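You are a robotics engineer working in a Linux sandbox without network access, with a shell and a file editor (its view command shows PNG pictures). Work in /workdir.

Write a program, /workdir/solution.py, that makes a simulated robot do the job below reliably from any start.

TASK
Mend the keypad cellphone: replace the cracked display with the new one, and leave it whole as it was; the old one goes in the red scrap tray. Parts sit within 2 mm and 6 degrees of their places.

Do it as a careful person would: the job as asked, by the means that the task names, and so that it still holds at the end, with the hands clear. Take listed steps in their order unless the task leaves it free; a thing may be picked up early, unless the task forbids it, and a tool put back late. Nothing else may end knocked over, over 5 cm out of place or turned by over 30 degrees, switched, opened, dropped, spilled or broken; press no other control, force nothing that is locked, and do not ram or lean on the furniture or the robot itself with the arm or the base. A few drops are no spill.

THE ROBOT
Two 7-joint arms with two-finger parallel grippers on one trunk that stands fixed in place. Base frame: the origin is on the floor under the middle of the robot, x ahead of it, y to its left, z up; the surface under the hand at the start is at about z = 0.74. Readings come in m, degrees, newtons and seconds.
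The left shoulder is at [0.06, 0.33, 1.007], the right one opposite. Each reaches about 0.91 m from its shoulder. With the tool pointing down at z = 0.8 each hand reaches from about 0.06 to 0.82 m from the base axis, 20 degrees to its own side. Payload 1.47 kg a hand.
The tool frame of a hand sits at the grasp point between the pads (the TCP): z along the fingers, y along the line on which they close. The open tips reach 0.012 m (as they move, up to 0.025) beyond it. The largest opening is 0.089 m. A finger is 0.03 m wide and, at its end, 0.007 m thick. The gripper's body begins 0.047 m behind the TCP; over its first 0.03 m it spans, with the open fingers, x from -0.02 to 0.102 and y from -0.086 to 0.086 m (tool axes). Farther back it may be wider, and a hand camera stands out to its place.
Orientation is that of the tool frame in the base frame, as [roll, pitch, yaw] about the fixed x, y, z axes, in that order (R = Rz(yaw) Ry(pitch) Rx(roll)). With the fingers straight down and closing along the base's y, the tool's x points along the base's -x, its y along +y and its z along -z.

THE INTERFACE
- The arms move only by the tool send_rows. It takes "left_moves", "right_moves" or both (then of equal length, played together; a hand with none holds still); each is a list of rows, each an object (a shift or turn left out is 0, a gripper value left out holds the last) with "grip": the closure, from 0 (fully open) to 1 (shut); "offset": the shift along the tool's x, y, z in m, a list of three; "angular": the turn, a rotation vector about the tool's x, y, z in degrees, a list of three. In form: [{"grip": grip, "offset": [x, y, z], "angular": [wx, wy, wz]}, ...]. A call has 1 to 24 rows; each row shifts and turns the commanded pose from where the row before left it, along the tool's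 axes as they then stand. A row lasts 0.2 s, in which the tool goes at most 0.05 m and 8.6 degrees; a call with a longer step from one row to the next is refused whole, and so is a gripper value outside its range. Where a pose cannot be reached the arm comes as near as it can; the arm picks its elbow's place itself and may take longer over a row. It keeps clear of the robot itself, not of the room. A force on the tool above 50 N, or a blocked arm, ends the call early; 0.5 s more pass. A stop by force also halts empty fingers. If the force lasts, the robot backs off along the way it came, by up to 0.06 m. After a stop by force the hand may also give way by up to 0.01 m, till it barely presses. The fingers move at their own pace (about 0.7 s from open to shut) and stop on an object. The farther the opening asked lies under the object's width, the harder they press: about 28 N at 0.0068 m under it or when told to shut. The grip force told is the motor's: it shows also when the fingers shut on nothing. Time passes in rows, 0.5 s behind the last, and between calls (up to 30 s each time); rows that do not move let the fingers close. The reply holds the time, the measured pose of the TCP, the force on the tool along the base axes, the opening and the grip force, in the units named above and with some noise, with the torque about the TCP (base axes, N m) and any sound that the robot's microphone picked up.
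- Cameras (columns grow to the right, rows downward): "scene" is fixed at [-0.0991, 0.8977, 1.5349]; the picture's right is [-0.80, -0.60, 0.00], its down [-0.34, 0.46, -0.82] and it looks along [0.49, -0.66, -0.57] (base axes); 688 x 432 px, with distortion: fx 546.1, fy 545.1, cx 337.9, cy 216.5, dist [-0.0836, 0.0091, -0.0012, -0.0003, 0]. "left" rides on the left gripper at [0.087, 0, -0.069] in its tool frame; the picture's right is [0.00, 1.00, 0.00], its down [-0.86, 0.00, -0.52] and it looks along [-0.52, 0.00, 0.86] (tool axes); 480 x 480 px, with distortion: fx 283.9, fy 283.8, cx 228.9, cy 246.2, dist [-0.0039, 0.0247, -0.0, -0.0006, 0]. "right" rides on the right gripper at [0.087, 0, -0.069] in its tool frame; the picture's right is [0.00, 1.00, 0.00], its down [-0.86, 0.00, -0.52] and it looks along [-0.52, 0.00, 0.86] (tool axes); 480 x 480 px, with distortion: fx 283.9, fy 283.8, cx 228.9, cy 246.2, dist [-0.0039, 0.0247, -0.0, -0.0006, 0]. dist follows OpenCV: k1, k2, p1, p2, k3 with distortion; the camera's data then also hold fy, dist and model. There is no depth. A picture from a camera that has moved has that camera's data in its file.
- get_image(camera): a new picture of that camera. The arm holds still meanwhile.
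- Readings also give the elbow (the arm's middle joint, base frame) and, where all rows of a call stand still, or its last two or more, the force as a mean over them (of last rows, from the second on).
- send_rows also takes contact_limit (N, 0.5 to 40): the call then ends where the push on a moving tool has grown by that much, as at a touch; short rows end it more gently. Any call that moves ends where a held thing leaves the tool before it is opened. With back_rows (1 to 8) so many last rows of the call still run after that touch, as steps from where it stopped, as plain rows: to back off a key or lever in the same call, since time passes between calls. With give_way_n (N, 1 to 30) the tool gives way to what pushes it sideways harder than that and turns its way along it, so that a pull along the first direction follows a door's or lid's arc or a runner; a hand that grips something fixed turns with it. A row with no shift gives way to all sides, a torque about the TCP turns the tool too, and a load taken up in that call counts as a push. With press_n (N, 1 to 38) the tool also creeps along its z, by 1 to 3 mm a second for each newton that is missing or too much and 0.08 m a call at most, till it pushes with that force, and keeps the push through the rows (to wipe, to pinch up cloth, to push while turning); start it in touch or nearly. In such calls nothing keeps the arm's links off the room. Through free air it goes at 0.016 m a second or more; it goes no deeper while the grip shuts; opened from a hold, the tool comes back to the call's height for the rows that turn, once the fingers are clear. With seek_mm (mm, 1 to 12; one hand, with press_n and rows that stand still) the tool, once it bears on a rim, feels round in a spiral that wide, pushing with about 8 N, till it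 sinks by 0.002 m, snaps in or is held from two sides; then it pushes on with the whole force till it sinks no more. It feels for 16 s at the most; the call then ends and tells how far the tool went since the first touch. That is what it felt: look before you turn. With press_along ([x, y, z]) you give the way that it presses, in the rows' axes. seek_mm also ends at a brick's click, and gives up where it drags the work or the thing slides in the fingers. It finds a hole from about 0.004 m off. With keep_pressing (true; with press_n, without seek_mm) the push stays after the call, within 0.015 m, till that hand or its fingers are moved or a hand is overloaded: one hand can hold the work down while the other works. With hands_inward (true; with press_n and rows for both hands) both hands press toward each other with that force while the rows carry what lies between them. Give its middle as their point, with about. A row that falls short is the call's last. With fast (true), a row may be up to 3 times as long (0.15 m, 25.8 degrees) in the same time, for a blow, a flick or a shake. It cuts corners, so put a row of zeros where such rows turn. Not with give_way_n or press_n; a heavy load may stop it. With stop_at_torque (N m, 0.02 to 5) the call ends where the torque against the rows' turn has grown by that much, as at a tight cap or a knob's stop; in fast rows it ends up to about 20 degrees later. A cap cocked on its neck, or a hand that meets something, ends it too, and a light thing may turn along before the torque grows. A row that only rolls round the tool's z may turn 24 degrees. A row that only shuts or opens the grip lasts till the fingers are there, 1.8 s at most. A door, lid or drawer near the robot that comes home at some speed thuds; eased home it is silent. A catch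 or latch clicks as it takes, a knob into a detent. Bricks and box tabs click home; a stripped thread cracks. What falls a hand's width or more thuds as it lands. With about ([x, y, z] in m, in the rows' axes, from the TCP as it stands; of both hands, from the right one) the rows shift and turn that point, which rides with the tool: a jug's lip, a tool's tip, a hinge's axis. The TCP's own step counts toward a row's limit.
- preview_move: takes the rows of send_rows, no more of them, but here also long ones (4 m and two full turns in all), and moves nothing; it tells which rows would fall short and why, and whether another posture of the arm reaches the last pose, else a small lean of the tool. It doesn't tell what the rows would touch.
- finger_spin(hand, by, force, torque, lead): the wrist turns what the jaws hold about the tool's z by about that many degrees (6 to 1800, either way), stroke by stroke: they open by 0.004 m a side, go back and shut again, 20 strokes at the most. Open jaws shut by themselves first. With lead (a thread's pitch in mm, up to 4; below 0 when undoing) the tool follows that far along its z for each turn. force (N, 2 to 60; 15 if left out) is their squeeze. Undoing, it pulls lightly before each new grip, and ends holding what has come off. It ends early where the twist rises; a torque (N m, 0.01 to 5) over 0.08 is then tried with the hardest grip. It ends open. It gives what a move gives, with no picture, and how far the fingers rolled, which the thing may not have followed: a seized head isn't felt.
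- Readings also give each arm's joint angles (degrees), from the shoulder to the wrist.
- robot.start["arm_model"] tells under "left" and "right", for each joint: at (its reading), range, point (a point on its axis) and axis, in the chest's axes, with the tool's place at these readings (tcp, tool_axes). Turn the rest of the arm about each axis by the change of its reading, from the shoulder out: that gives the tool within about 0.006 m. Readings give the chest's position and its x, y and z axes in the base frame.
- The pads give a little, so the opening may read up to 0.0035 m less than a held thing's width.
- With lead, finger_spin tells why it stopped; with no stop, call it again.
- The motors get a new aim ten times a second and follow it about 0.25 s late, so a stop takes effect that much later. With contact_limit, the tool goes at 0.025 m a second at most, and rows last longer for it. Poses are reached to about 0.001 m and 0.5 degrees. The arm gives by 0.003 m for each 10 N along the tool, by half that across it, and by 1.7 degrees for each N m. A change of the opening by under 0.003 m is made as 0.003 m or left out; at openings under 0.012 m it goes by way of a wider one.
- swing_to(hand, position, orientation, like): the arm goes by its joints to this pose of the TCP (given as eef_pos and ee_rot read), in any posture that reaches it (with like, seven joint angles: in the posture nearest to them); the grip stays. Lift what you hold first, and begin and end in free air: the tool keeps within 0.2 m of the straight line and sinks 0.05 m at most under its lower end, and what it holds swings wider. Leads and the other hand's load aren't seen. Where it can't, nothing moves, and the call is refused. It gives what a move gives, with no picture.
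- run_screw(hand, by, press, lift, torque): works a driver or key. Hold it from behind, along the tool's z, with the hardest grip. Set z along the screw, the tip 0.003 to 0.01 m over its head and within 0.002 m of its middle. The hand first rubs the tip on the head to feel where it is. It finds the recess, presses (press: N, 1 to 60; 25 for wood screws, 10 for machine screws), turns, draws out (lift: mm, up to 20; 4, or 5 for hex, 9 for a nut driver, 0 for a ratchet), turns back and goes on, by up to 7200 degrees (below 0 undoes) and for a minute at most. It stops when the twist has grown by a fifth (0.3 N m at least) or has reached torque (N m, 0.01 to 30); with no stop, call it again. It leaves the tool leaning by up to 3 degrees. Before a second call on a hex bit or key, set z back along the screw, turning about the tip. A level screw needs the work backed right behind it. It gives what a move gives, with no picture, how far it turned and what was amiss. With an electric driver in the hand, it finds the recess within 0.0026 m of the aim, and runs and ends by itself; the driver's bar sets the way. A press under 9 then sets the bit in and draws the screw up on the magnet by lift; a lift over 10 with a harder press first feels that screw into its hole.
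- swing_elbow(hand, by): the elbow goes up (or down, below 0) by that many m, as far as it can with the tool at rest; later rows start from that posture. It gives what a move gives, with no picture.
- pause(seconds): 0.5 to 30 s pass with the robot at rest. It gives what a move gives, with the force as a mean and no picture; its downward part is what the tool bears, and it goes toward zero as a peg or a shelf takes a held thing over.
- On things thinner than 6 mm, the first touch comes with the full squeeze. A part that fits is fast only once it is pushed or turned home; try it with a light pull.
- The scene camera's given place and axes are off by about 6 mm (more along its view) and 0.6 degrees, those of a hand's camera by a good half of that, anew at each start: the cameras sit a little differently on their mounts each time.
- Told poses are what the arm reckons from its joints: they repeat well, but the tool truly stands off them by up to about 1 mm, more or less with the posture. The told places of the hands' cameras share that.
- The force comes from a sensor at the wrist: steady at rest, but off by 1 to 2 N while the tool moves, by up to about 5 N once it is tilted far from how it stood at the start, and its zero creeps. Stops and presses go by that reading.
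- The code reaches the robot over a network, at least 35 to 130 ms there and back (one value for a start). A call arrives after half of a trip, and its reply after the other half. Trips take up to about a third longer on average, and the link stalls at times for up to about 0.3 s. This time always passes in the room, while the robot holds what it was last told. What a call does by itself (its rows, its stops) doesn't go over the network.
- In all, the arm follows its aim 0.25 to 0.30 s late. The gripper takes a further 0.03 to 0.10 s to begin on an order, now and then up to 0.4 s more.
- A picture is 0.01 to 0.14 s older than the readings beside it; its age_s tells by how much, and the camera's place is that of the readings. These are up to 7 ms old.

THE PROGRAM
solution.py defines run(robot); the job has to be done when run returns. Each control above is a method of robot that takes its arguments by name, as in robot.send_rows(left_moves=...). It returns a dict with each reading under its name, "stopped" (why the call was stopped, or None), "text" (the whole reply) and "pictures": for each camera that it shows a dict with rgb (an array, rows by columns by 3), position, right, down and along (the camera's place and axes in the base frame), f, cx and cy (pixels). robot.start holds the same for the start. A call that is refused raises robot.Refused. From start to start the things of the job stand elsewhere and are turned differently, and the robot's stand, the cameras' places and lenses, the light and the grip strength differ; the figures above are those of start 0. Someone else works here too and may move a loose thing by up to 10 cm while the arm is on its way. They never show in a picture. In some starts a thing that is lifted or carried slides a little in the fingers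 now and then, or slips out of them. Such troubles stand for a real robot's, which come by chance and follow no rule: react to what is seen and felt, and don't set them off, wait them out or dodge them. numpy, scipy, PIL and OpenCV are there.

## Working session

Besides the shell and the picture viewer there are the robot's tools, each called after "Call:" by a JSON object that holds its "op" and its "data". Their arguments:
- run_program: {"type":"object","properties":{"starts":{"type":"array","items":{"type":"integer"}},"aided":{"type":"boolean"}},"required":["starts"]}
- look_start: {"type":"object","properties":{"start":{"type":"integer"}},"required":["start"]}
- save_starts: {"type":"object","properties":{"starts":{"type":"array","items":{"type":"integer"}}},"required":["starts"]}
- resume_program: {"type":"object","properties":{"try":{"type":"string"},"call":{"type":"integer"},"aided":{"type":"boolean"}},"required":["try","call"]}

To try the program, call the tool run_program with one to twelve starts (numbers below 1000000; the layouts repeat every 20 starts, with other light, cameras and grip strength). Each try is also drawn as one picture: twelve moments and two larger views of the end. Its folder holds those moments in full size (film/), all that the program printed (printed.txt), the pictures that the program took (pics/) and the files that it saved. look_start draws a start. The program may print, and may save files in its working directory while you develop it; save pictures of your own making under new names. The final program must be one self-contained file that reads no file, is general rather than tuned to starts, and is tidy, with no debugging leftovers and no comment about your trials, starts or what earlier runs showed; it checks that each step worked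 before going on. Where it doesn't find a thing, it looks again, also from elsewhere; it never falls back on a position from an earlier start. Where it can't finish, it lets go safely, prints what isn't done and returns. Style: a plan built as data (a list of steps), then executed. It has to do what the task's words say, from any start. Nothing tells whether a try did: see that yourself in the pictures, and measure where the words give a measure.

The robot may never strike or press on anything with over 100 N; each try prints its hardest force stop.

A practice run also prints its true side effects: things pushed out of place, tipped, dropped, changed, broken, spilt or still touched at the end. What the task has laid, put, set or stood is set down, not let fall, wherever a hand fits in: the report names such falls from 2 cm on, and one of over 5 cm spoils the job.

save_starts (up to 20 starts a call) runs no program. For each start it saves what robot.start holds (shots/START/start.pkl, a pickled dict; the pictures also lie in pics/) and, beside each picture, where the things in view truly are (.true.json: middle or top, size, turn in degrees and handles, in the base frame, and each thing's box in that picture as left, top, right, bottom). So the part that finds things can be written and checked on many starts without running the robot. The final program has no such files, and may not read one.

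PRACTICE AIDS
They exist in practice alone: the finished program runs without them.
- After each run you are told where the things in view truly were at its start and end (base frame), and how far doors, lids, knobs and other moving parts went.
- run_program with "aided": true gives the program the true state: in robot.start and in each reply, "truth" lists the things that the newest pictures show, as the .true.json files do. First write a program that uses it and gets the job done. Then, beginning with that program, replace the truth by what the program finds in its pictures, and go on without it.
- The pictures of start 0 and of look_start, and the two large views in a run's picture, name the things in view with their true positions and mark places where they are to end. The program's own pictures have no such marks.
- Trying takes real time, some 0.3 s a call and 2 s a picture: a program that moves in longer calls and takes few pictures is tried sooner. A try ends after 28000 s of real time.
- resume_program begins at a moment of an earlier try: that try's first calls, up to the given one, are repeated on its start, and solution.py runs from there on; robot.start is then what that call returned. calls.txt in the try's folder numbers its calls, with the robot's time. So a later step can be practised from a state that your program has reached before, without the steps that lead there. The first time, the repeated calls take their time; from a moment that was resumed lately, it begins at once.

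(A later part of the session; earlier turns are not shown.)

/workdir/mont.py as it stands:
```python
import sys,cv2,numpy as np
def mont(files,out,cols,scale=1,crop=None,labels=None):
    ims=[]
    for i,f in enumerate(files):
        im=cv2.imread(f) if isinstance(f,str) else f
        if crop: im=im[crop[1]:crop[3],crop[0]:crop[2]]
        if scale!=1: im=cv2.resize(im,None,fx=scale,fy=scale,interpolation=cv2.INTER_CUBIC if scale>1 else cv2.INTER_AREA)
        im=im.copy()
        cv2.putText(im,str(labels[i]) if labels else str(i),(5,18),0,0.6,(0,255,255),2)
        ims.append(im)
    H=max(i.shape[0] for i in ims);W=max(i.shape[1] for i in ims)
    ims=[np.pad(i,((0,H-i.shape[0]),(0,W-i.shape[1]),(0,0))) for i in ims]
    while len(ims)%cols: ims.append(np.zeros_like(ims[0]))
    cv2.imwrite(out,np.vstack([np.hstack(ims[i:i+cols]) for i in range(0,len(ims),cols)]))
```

View /workdir/my/scene.png

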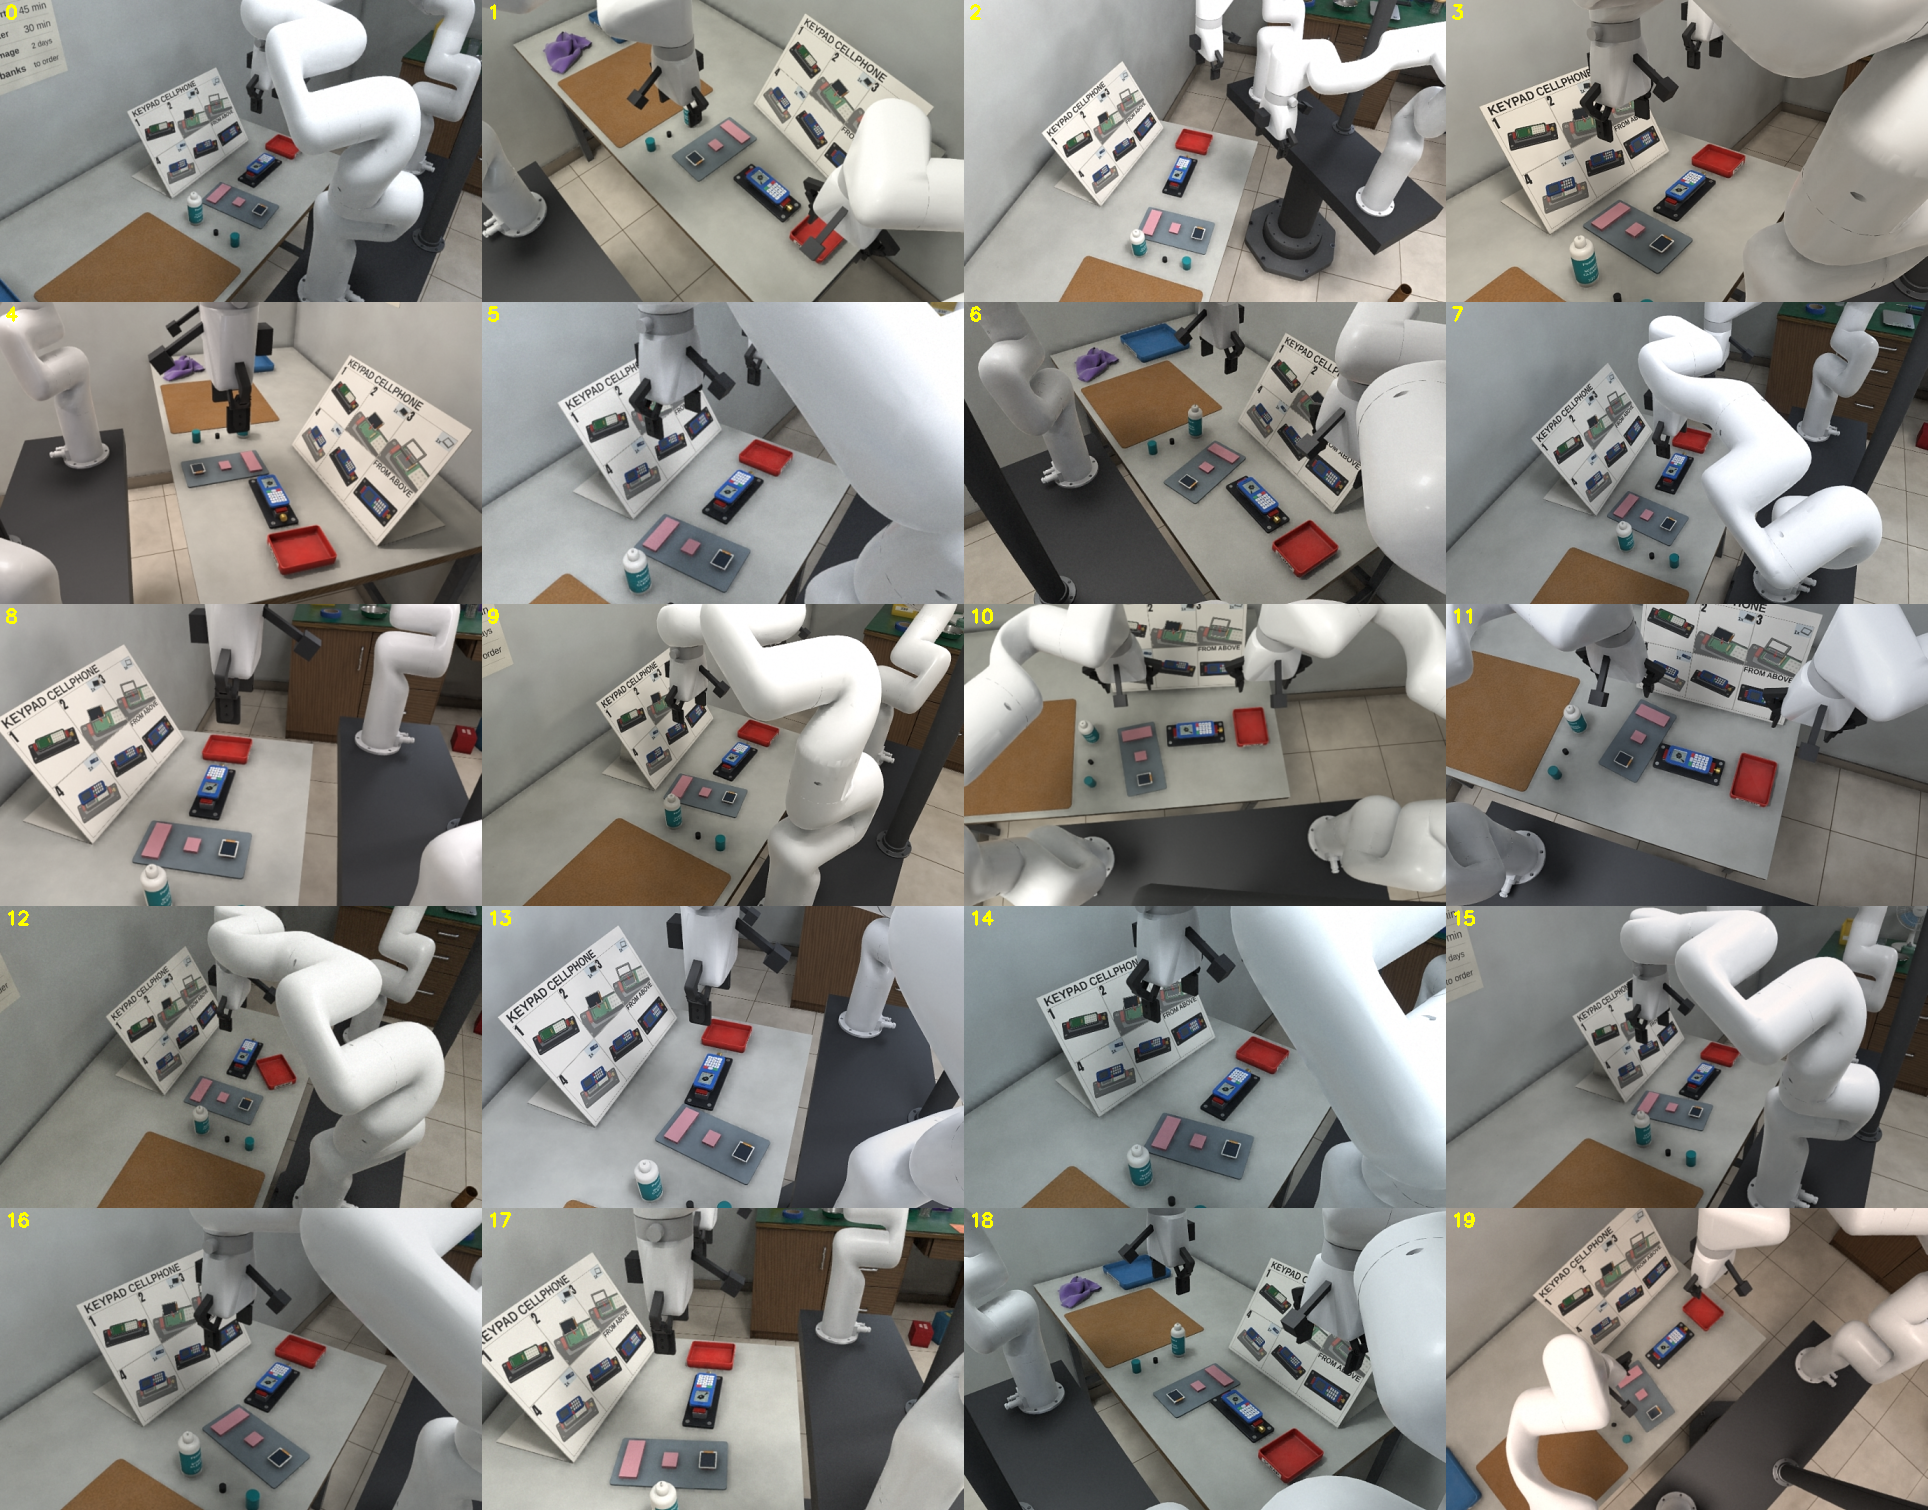

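View /workdir/my/left.png

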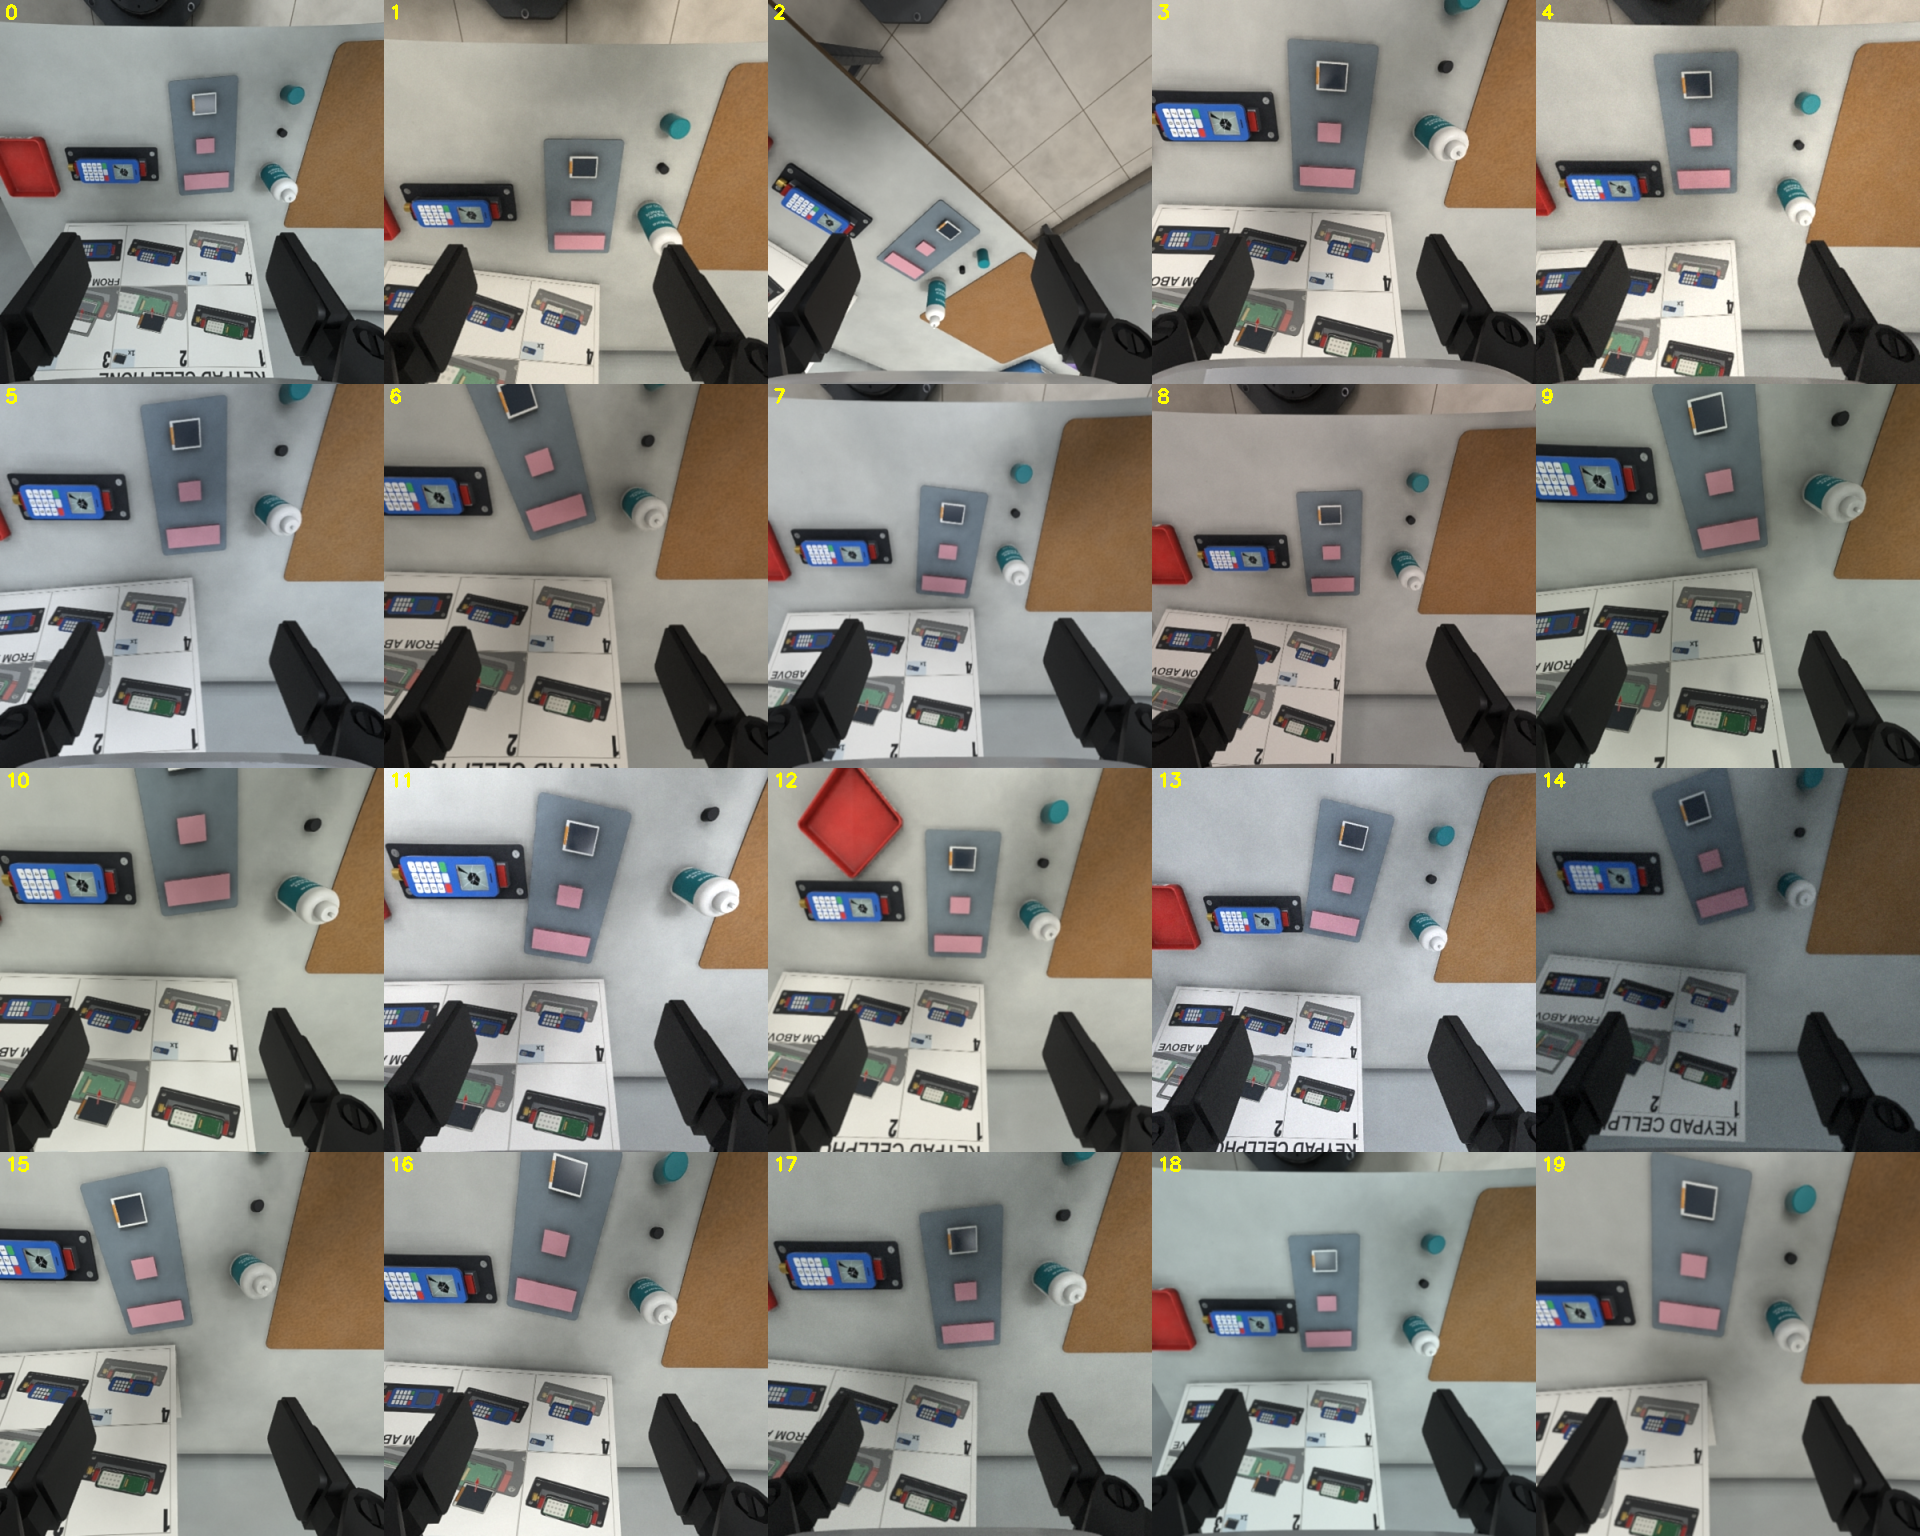

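View /workdir/my/right.png

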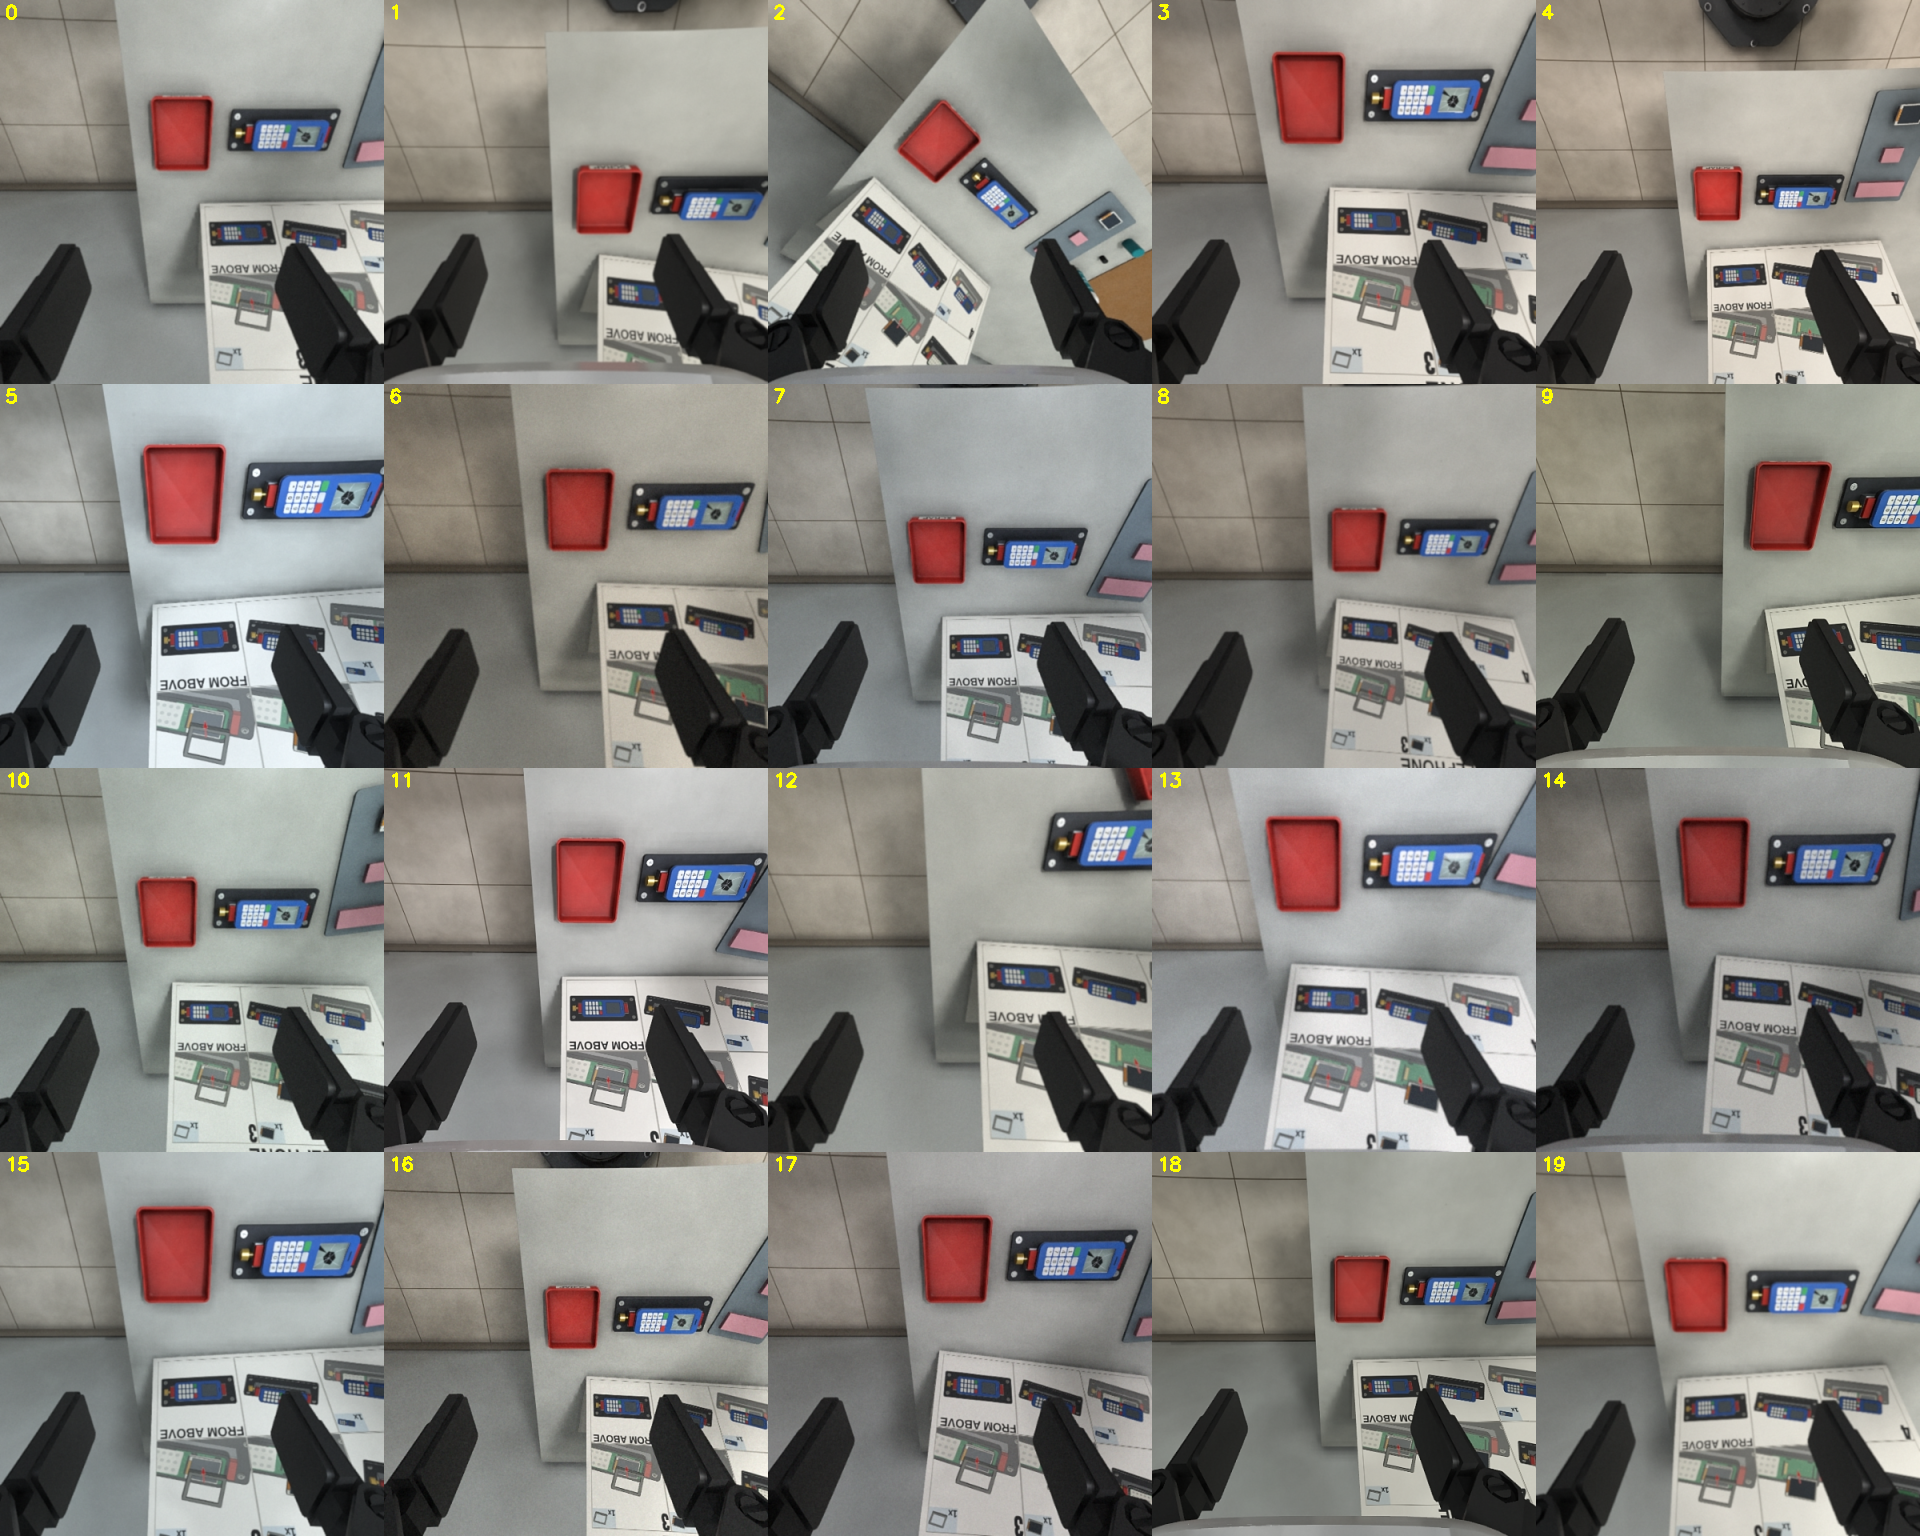

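```bash
cd /workdir; python3 -c "
import json,pickle,numpy as np
for i in range(20):
    T={}
    for c in ['scene','left','right']:
        for t in json.load(open(f'shots/{i}/pics/000_{c}.true.json'))['things']:
            if 'centre' in t: T[t['name']]=t
    s=pickle.load(open(f'shots/{i}/start.pkl','rb'))
    o=f'{i:2d}'
    for n in ['blue keypad cover','new display','small parts board','red scrap tray','keypad cellphone leaflet','screen spray bottle']:
        t=T.get(n)
        o+=' | '+(f'{t[\"centre\"][0]:.3f} {t[\"centre\"][1]:6.3f} {t[\"yaw\"]:4.0f}' if t else '-')
    p=s['pictures']['left']
    print(o, p['f'],p['cx'],p['cy'],np.round(p['position']-np.array(s['left_eef_pos']),4),p['along'], s['left_ee_rot'])
"
python3 -c "
from mont import *
mont([f'shots/{i}/pics/000_scene.png' for i in [8,17]],'my/a.png',2,3,crop=(0,50,300,360))
"
```

```text
 0 | 0.458  0.017  -90 | 0.343  0.190  -85 | 0.415  0.196  -85 | 0.463 -0.151  -90 | 0.696  0.097  -89 | 0.473  0.330  -90 283.9 228.9 246.2 [-0.0871  0.      0.0686] [ 5.181e-01  7.000e-04 -8.554e-01] [180.0, 0.0, -180.0]
 1 | 0.558 -0.033  -90 | 0.489  0.165  -90 | 0.561  0.165  -90 | 0.563 -0.201  -90 | 0.820 -0.012 -100 | 0.573  0.280  -90 283.9 228.9 246.2 [-0.0868  0.      0.0691] [ 0.518   0.0011 -0.8554] [180.0, 0.0, -179.9]
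 2 | 0.583 -0.064 -135 | 0.639  0.175 -133 | 0.691  0.126 -133 | 0.468 -0.187 -135 | 0.761 -0.265 -142 | - 283.9 228.9 246.2 [-0.0865  0.0002  0.0692] [ 0.5164 -0.0012 -0.8564] [-180.0, 0.0, 180.0]
 3 | 0.408  0.017  -90 | 0.354  0.187  -93 | 0.425  0.183  -93 | 0.413 -0.151  -90 | 0.664  0.081  -92 | 0.423  0.330  -90 283.9 228.9 246.2 [-0.0865 -0.0003  0.0693] [ 0.517 -0.    -0.856] [-179.9, 0.0, -179.8]
 4 | 0.508  0.017  -90 | 0.355  0.175  -88 | 0.427  0.178  -88 | 0.513 -0.151  -90 | 0.758  0.036  -86 | 0.523  0.330  -90 283.9 228.9 246.2 [-0.0866 -0.0006  0.0689] [ 5.175e-01  7.000e-04 -8.557e-01] [180.0, 0.0, -179.9]
 5 | 0.408  0.017  -90 | 0.323  0.197  -85 | 0.395  0.204  -85 | 0.413 -0.151  -90 | 0.670  0.010  -85 | 0.423  0.330  -90 283.9 228.9 246.2 [-0.0871  0.      0.0691] [ 0.5167  0.0011 -0.8562] [179.9, 0.0, -180.0]
 6 | 0.408 -0.033  -90 | 0.297  0.115  -73 | 0.366  0.136  -73 | 0.413 -0.201  -90 | 0.650  0.043  -92 | 0.423  0.280  -90 283.9 228.9 246.2 [-0.0871 -0.0003  0.0689] [ 5.185e-01  5.000e-04 -8.551e-01] [-179.9, 0.1, -179.8]
 7 | 0.458  0.067  -90 | 0.392  0.274  -97 | 0.463  0.266  -97 | 0.463 -0.101  -90 | 0.708  0.115  -88 | 0.473  0.380  -90 283.9 228.9 246.2 [-0.0868 -0.0001  0.069 ] [ 0.5179  0.0017 -0.8555] [-180.0, 0.0, -179.9]
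 8 | 0.458 -0.033  -90 | 0.382  0.139  -88 | 0.454  0.141  -88 | 0.463 -0.201  -90 | - | 0.473  0.280  -90 283.9 228.9 246.2 [-0.0868  0.0003  0.0691] [ 5.169e-01  2.000e-04 -8.560e-01] [-180.0, 0.0, -180.0]
 9 | 0.408 -0.083  -90 | 0.340  0.078  -79 | 0.410  0.092  -79 | 0.413 -0.251  -90 | 0.669 -0.038  -82 | 0.423  0.230  -90 283.9 228.9 246.2 [-0.0866 -0.0004  0.0692] [ 5.167e-01  7.000e-04 -8.561e-01] [180.0, 0.0, -179.9]
10 | 0.408  0.017  -90 | 0.274  0.175  -82 | 0.345  0.185  -82 | 0.413 -0.151  -90 | 0.667  0.058  -92 | 0.423  0.330  -90 283.9 228.9 246.2 [-0.0868 -0.0004  0.069 ] [ 5.163e-01  6.000e-04 -8.564e-01] [-180.0, 0.0, -180.0]
11 | 0.408  0.017  -90 | 0.366  0.179 -101 | 0.437  0.166 -101 | 0.413 -0.151  -90 | 0.686  0.019  -89 | 0.423  0.330  -90 283.9 228.9 246.2 [-0.0867  0.0005  0.0693] [ 0.5184 -0.0029 -0.8551] [-179.9, 0.1, 179.9]
12 | 0.408 -0.083  -90 | 0.337  0.106  -91 | 0.409  0.104  -91 | 0.293 -0.055 -139 | 0.665 -0.056  -94 | 0.423  0.230  -90 283.9 228.9 246.2 [-0.0866 -0.0001  0.0689] [ 0.5166  0.001  -0.8563] [180.0, 0.0, 180.0]
13 | 0.408  0.017  -90 | 0.278  0.197 -102 | 0.348  0.183 -102 | 0.413 -0.151  -90 | 0.686  0.012  -94 | 0.423  0.330  -90 283.9 228.9 246.2 [-0.0865  0.0004  0.0692] [ 0.5176 -0.0012 -0.8556] [-180.0, 0.0, 179.9]
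14 | 0.408  0.067  -90 | 0.313  0.220  -74 | 0.383  0.241  -74 | 0.413 -0.101  -90 | 0.688  0.097  -96 | 0.423  0.380  -90 283.9 228.9 246.2 [-0.087  -0.0001  0.0688] [ 5.189e-01 -5.000e-04 -8.548e-01] [-180.0, 0.2, -179.9]
15 | 0.408  0.017  -90 | 0.349  0.167  -80 | 0.420  0.179  -80 | 0.413 -0.151  -90 | 0.667  0.020  -86 | 0.423  0.330  -90 283.9 228.9 246.2 [-0.0866  0.0004  0.0691] [ 0.5162 -0.0009 -0.8565] [-179.9, -0.1, 180.0]
16 | 0.458  0.067  -90 | 0.334  0.266 -103 | 0.404  0.249 -103 | 0.463 -0.101  -90 | 0.717  0.135  -94 | 0.473  0.380  -90 283.9 228.9 246.2 [-0.0866  0.0003  0.069 ] [ 5.171e-01 -7.000e-04 -8.559e-01] [180.0, 0.0, -179.9]
17 | 0.408  0.017  -90 | 0.371  0.199  -85 | 0.443  0.205  -85 | 0.413 -0.151  -90 | 0.699  0.013  -98 | 0.423  0.330  -90 283.9 228.9 246.2 [-0.0864 -0.0005  0.0689] [ 5.158e-01  4.000e-04 -8.567e-01] [180.0, 0.0, -180.0]
18 | 0.458 -0.033  -90 | 0.354  0.112  -88 | 0.426  0.114  -88 | 0.463 -0.201  -90 | 0.714  0.004  -89 | 0.473  0.280  -90 283.9 228.9 246.2 [-0.0867  0.0001  0.0692] [ 5.179e-01 -5.000e-04 -8.554e-01] [180.0, 0.0, -179.9]
19 | 0.458 -0.033  -90 | 0.328  0.165  -99 | 0.399  0.154  -99 | 0.463 -0.201  -90 | 0.719 -0.037  -85 | 0.473  0.280  -90 283.9 228.9 246.2 [-0.0868  0.      0.069 ] [ 5.188e-01  1.000e-04 -8.549e-01] [-180.0, 0.0, -179.9]
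```

View /workdir/my/a.png

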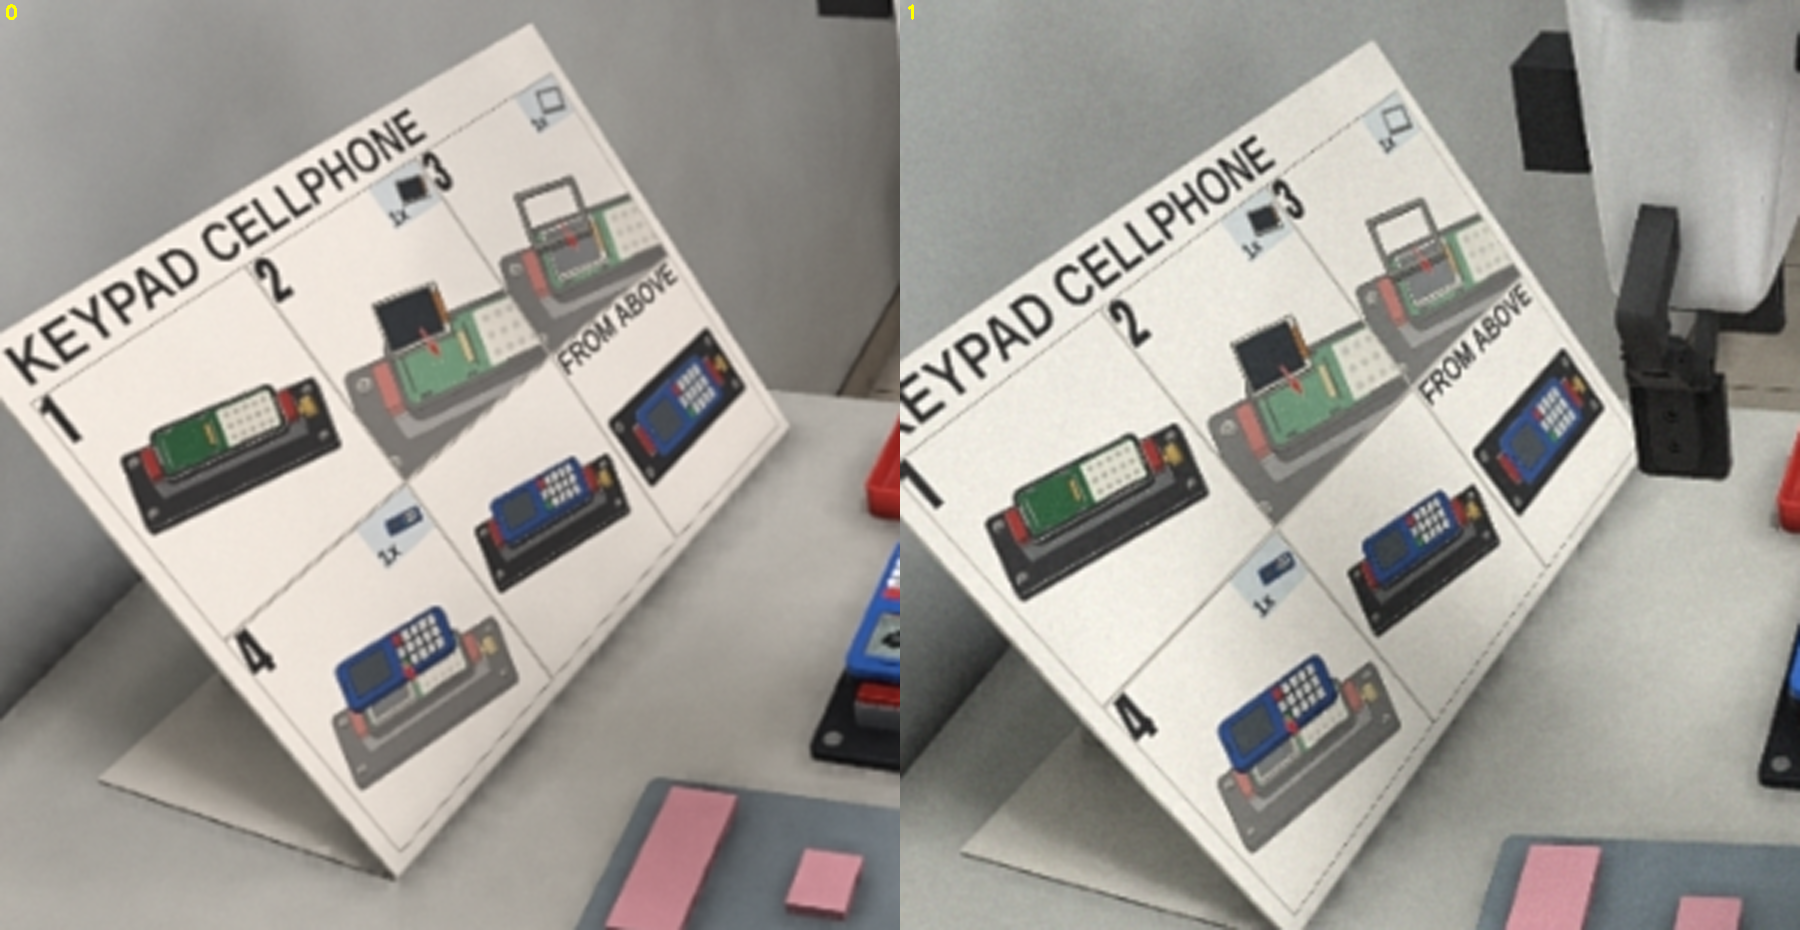

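```bash
cd /workdir; cat > lib0.py <<'E'
import numpy as np, pickle, cv2
from scipy.spatial.transform import Rotation as Rot

def down(yaw):
    """tool straight down; yaw = heading of the tool's x (deg)"""
    c,s=np.cos(np.radians(yaw)),np.sin(np.radians(yaw))
    x=np.array([c,s,0.]);z=np.array([0,0,-1.])
    return np.column_stack([x,np.cross(z,x),z])

class X:
    def __init__(s,robot):
        s.r=robot; s.last=robot.start; s.n=0; s.log=[]
    def pose(s,h='left'):
        return np.array(s.last[h+'_eef_pos']),Rot.from_euler('xyz',s.last[h+'_ee_rot'],degrees=True).as_matrix()
    def show(s,tag,h='left'):
        l=s.last
        print(tag,'t',l['time'],l[h+'_eef_pos'],l[h+'_ee_rot'],'F',l[h+'_contact_force'],'T',l[h+'_ft_torque'],'w',l[h+'_grip_width'],l[h+'_grip_force'],'stop',l['stopped'],[x for x in l['text'].split('\n') if not x.startswith(('left_','right_','chest','time'))])
    def rows(s,rows,h='left',**k):
        s.last=s.r.send_rows(**{h+'_moves':rows},**k); return s.last
    def move(s,p,R=None,h='left',step=0.04,grip=None,**k):
        p0,R0=s.pose(h)
        if R is None: R=R0
        p=np.array(p,float)
        rv=Rot.from_matrix(R0.T@R).as_rotvec()
        n=int(max(1,np.ceil(np.linalg.norm(p-p0)/step),np.ceil(np.degrees(np.linalg.norm(rv))/8)))
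        rows=[]
        for i in range(n):
            Ri=R0@Rot.from_rotvec(rv*i/n).as_matrix()
            r={'offset':(Ri.T@(p-p0)/n).tolist(),'angular':np.degrees(rv/n).tolist()}
            if grip is not None: r['grip']=grip
            rows.append(r)
        for i in range(0,n,24):
            s.rows(rows[i:i+24],h,**k)
            if s.last['stopped']: break
    def grip(s,g,h='left'):
        s.rows([{'grip':g}],h)
    def pic(s,name,cam='left'):
        r=s.r.get_image(camera=cam); s.last=r
        p=r['pictures'][cam]
        d=dict(p); 
        for h in ('left','right'):
            d[h+'_pos']=r[h+'_eef_pos']; d[h+'_rot']=r[h+'_ee_rot']; d[h+'_w']=r[h+'_grip_width']; d[h+'_j']=r[h+'_joint angles']
        d['truth']=r.get('truth')
        pickle.dump(d,open(name+'.pkl','wb'))
        cv2.imwrite(name+'.png',p['rgb'][:,:,::-1])
        return p
    def truth(s,name):
        for t in s.last.get('truth',[]):
            if t['name']==name and 'centre' in t: return t
E
cat lib0.py > solution.py; cat >> solution.py <<'E'

def run(robot):
    x=X(robot)
    print(robot.start.get('truth'))
    x.move([0.25,-0.42,1.07],h='right'); x.show('r','right')
    c=np.array([0.458,0.017,0.78])
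    R=down(-90)
    x.move([0.458,0.017,1.0],R); x.show('a'); print(x.last['left_joint angles']); x.pic('e1')
    x.move([0.458,0.03,0.87],R); x.show('a'); x.pic('e2')
    x.move([0.458,0.043,0.82],R); x.show('a'); x.pic('e3')
    # camera vertical
    Rv=R@Rot.from_euler('y',31.2,degrees=True).as_matrix()
    def camat(R,target,d):
        al=R@np.array([-0.518,0,0.855]); cp=target-al*d
        return cp-R@np.array([0.087,0,-0.069])
    x.move([0.458,0.043,0.9],R)
    x.move(camat(Rv,c,0.135),Rv); x.show('v'); x.pic('e4')
    x.move([0.458,0.043,0.9],R)
    # side view from the robot's side
    R2=down(180)
    x.move([0.458,0.017,0.9],R2)
    x.move([0.458,0.017,0.81],R2); x.show('s'); x.pic('e5')
    R3=R2@Rot.from_euler('y',-20,degrees=True).as_matrix()
    x.move([0.44,0.017,0.82],R3); x.show('s'); x.pic('e6')
    x.move([0.44,0.017,0.9],R2)
    x.move([0.343,0.19,0.9],down(-85)); x.pic('e7')
    x.move([0.343,0.19,0.80],down(-85)); x.pic('e8')
    x.move([0.415,0.196,0.82],down(-85)); x.pic('e9')
    print(x.last['text'])
E
```

```text
(no output)
```

Call:
{"op": "run_program", "data": {"starts": [0], "aided": true}}

```text
start 0: the program crashed; ended at 6 s after 3 calls; force stops 0; side effects: none; picture: runs/002_start0/film.png
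truly, at the start (base frame, m): new display middle [0.343, 0.19, 0.755], turned -85.0 degrees; steel display retainer middle [0.458, 0.043, 0.775], turned -90.0 degrees; blue keypad cover middle [0.458, 0.017, 0.777], turned -90.0 degrees; cracked display middle [0.458, 0.043, 0.775], turned -90.0 degrees; red scrap tray top [0.463, -0.151, 0.744], turned -90.0 degrees; red scrap tray middle [0.463, -0.151, 0.752], turned -90.0 degrees; small parts board middle [0.415, 0.196, 0.746], turned -85.0 degrees; screen spray bottle middle [0.473, 0.33, 0.797], turned -90.0 degrees; teal spray cap middle [0.328, 0.332, 0.758], turned 90.0 degrees; black spray nozzle middle [0.393, 0.335, 0.748], turned 90.0 degrees; keypad cellphone leaflet middle [0.696, 0.097, 0.873], turned -89.0 degrees
truly, at the end (base frame, m): new display middle [0.343, 0.19, 0.755], turned -85.0 degrees; steel display retainer middle [0.458, 0.043, 0.775], turned -90.0 degrees; blue keypad cover middle [0.458, 0.017, 0.777], turned -90.0 degrees; cracked display middle [0.458, 0.043, 0.775], turned -90.0 degrees; red scrap tray top [0.463, -0.151, 0.744], turned -90.0 degrees; keypad cellphone leaflet middle [0.696, 0.097, 0.873], turned -89.0 degrees; red scrap tray middle [0.463, -0.151, 0.752], turned -90.0 degrees; small parts board middle [0.415, 0.196, 0.746], turned -85.0 degrees; screen spray bottle middle [0.473, 0.33, 0.797], turned -90.0 degrees; black spray nozzle middle [0.393, 0.335, 0.748], turned 90.0 degrees; teal spray cap middle [0.328, 0.332, 0.758], turned 90.0 degrees
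58, 0.043, 0.775], 'size': [0.046, 0.039, 0.005], 'yaw': -90.0, 'tilt': 0, 'foot_top_z': [0.773, 0.778]}, {'name': 'blue keypad cover', 'centre': [0.458, 0.017, 0.777], 'size': [0.112, 0.047, 0.007], 'yaw': -90.0, 'tilt': 0, 'foot_top_z': [0.773, 0.78]}, {'name': 'cracked display', 'centre': [0.458, 0.043, 0.775], 'size': [0.04, 0.033, 0.004], 'yaw': -90.0, 'tilt': 0, 'foot_top_z': [0.773, 0.777]}, {'name': 'red scrap tray', 'top': [0.463, -0.151, 0.744], 'size': [0.086, 0.11], 'yaw': -90.0}, {'name': 'red scrap tray', 'centre': [0.463, -0.151, 0.752], 'size': [0.095, 0.12, 0.024], 'yaw': -90.0, 'tilt': 0, 'foot_top_z': [0.74, 0.764]}, {'name': 'small parts board', 'centre': [0.415, 0.196, 0.746], 'size': [0.116, 0.22, 0.013], 'yaw': -85.0, 'tilt': 0, 'foot_top_z': [0.74, 0.753]}, {'name': 'screen spray bottle', 'centre': [0.473, 0.33, 0.797], 'size': [0.042, 0.042, 0.113], 'yaw': -90.0, 'tilt': 0, 'foot_top_z': [0.74, 0.853]}, {'name': 'teal spray cap', 'centre': [0.328, 0.332, 0.758], 'size': [0.026, 0.026, 0.036], 'yaw': 90.0, 'tilt': 0, 'foot_top_z': [0.74, 0.776]}, {'name': 'black spray nozzle', 'centre': [0.393, 0.335, 0.748], 'size': [0.014, 0.014, 0.016], 'yaw': 90.0, 'tilt': 0, 'foot_top_z': [0.74, 0.756]}, {'name': 'keypad cellphone leaflet', 'centre': [0.696, 0.097, 0.873], 'size': [0.42, 0.193, 0.265], 'yaw': -89.0, 'tilt': 0, 'foot_top_z': [0.74, 1.005]}]
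r t 2.5 [0.2497, -0.4204, 1.07] [-180.0, 0.2, 179.9] F [0.3, 0.0, 0.0] T [0.01, 0.03, 0.02] w 0.0888 0.2 stop None ["right joints allow a turn about the tool's z of: [360.0, -80.0]"]
a t 5.6 [0.4581, 0.017, 0.9999] [180.0, -0.2, -90.1] F [-0.2, -0.2, 0.1] T [0.02, -0.04, -0.01] w 0.0888 0.1 stop None ["left joints allow a turn about the tool's z of: [120.0, -230.0]"]
[54.1, 6.0, -16.8, 104.6, 2.0, 69.5, -53.4]
Traceback (most recent call last):
  File "solution.py", line 57, in run
    x.move([0.458,0.017,1.0],R); x.show('a'); print(x.last['left_joint angles']); x.pic('e1')
                                                                                  ~~~~~^^^^^^
  File "solution.py", line 42, in pic
    d[h+'_pos']=r[h+'_eef_pos']; d[h+'_rot']=r[h+'_ee_rot']; d[h+'_w']=r[h+'_grip_width']; d[h+'_j']=r[h+'_joint angles']
                ~^^^^^^^^^^^^^^
KeyError: 'left_eef_pos'
```

Call:
{"op": "run_program", "data": {"starts": [0], "aided": true}}

```text
start 0: the program ran to its end; ended at 24 s after 23 calls; force stops 0; side effects: none; picture: runs/003_start0/film.png
truly, at the start (base frame, m): new display middle [0.343, 0.19, 0.755], turned -85.0 degrees; steel display retainer middle [0.458, 0.043, 0.775], turned -90.0 degrees; blue keypad cover middle [0.458, 0.017, 0.777], turned -90.0 degrees; cracked display middle [0.458, 0.043, 0.775], turned -90.0 degrees; red scrap tray top [0.463, -0.151, 0.744], turned -90.0 degrees; red scrap tray middle [0.463, -0.151, 0.752], turned -90.0 degrees; small parts board middle [0.415, 0.196, 0.746], turned -85.0 degrees; screen spray bottle middle [0.473, 0.33, 0.797], turned -90.0 degrees; teal spray cap middle [0.328, 0.332, 0.758], turned 90.0 degrees; black spray nozzle middle [0.393, 0.335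, 0.748], turned 90.0 degrees; keypad cellphone leaflet middle [0.696, 0.097, 0.873], turned -89.0 degrees
truly, at the end (base frame, m): new display middle [0.343, 0.19, 0.755], turned -85.0 degrees; blue keypad cover middle [0.458, 0.017, 0.777], turned -90.0 degrees; red scrap tray top [0.463, -0.151, 0.744], turned -90.0 degrees; small parts board middle [0.415, 0.196, 0.746], turned -85.0 degrees; screen spray bottle middle [0.473, 0.33, 0.797], turned -90.0 degrees; black spray nozzle middle [0.393, 0.335, 0.748], turned 90.0 degrees; teal spray cap middle [0.328, 0.332, 0.758], turned 90.0 degrees; keypad cellphone leaflet middle [0.696, 0.097, 0.873], turned -89.0 degrees; red scrap tray middle [0.463, -0.151, 0.752], turned -90.0 degrees
ut the tool's z of: [360.0, -80.0]"]
a t 5.4 [0.4584, 0.0165, 1.0009] [179.9, 0.1, -89.9] F [-0.1, -0.4, 0.3] T [0.07, -0.02, 0.0] w 0.0888 0.1 stop None ["left joints allow a turn about the tool's z of: [120.0, -230.0]"]
[54.1, 6.3, -16.8, 104.0, 1.9, 70.0, -53.1]
a t 6.9 [0.4579, 0.0298, 0.8695] [179.9, 0.1, -90.1] F [0.2, -0.2, 0.1] T [0.04, 0.02, 0.01] w 0.0888 0.0 stop None ["left joints allow a turn about the tool's z of: [120.0, -270.0]"]
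a t 8.0 [0.4587, 0.0429, 0.8207] [-179.9, -0.1, -90.1] F [0.3, -0.2, 0.2] T [0.02, 0.04, 0.0] w 0.0888 0.1 stop None ["left joints allow a turn about the tool's z of: [120.0, -270.0]"]
v t 10.5 [0.4596, 0.0549, 0.8115] [-180.0, -31.3, -90.0] F [-0.2, 0.8, 0.2] T [-0.09, -0.03, 0.01] w 0.0888 0.0 stop None ["left joints allow a turn about the tool's z of: [60.0, -290.0]"]
s t 16.2 [0.4582, 0.0168, 0.8095] [180.0, -0.3, -179.9] F [-0.3, -0.5, -0.1] T [0.07, -0.04, 0.0] w 0.0888 0.0 stop None ["left joints allow a turn about the tool's z of: [30.0, -360.0]"]
s t 17.5 [0.439, 0.0167, 0.8206] [-179.6, 20.3, 179.9] F [0.5, -0.4, -0.2] T [0.05, 0.07, 0.01] w 0.0888 0.1 stop None ["left joints allow a turn about the tool's z of: [70.0, -350.0]"]
time: 24.1
left_eef_pos: [0.4151, 0.1964, 0.8211]
left_ee_rot: [-179.9, -0.3, -85.0]
left_contact_force: [-0.2, 0.0, -0.2]
left_ft_torque: [0.01, -0.05, 0.0]
left_grip_width: 0.0888
left_grip_force: 0.1
left_joint angles: [40.5, -2.4, -20.0, 146.9, -1.0, 35.2, -63.7]
left_elbow: [0.1, 0.3201, 1.3021]
right_eef_pos: [0.2497, -0.4198, 1.0707]
right_ee_rot: [-180.0, 0.1, -180.0]
right_contact_force: [-0.1, 0.0, 0.2]
right_ft_torque: [0.01, -0.03, 0.0]
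right_grip_width: 0.0888
right_grip_force: 0.0
right_joint angles: [52.5, -76.6, -30.7, 136.6, -33.0, 113.9, -150.1]
right_elbow: [-0.086, -0.564, 1.1191]
left joints allow a turn about the tool's z of: [110.0, -240.0]
chest position: [0.0001, 0.0002, 1.007]
chest axes: [[1.0, 0.0, 0.0], [0.0, 1.0, -0.0001], [0.0, 0.0001, 1.0]] dict_keys(['stopped', 'text', 'time', 'left_eef_pos', 'left_ee_rot', 'left_contact_force', 'left_ft_torque', 'left_grip_width', 'left_grip_force', 'left_joint angles', 'left_elbow', 'right_eef_pos', 'right_ee_rot', 'right_contact_force', 'right_ft_torque', 'right_grip_width', 'right_grip_force', 'right_joint angles', 'right_elbow', "left joints allow a turn about the tool's z of", 'chest position', 'chest axes', 'truth', 'pictures']) dict_keys([]) dict_keys(['stopped', 'text', 'taken', 'truth', 'pictures']) taken
```

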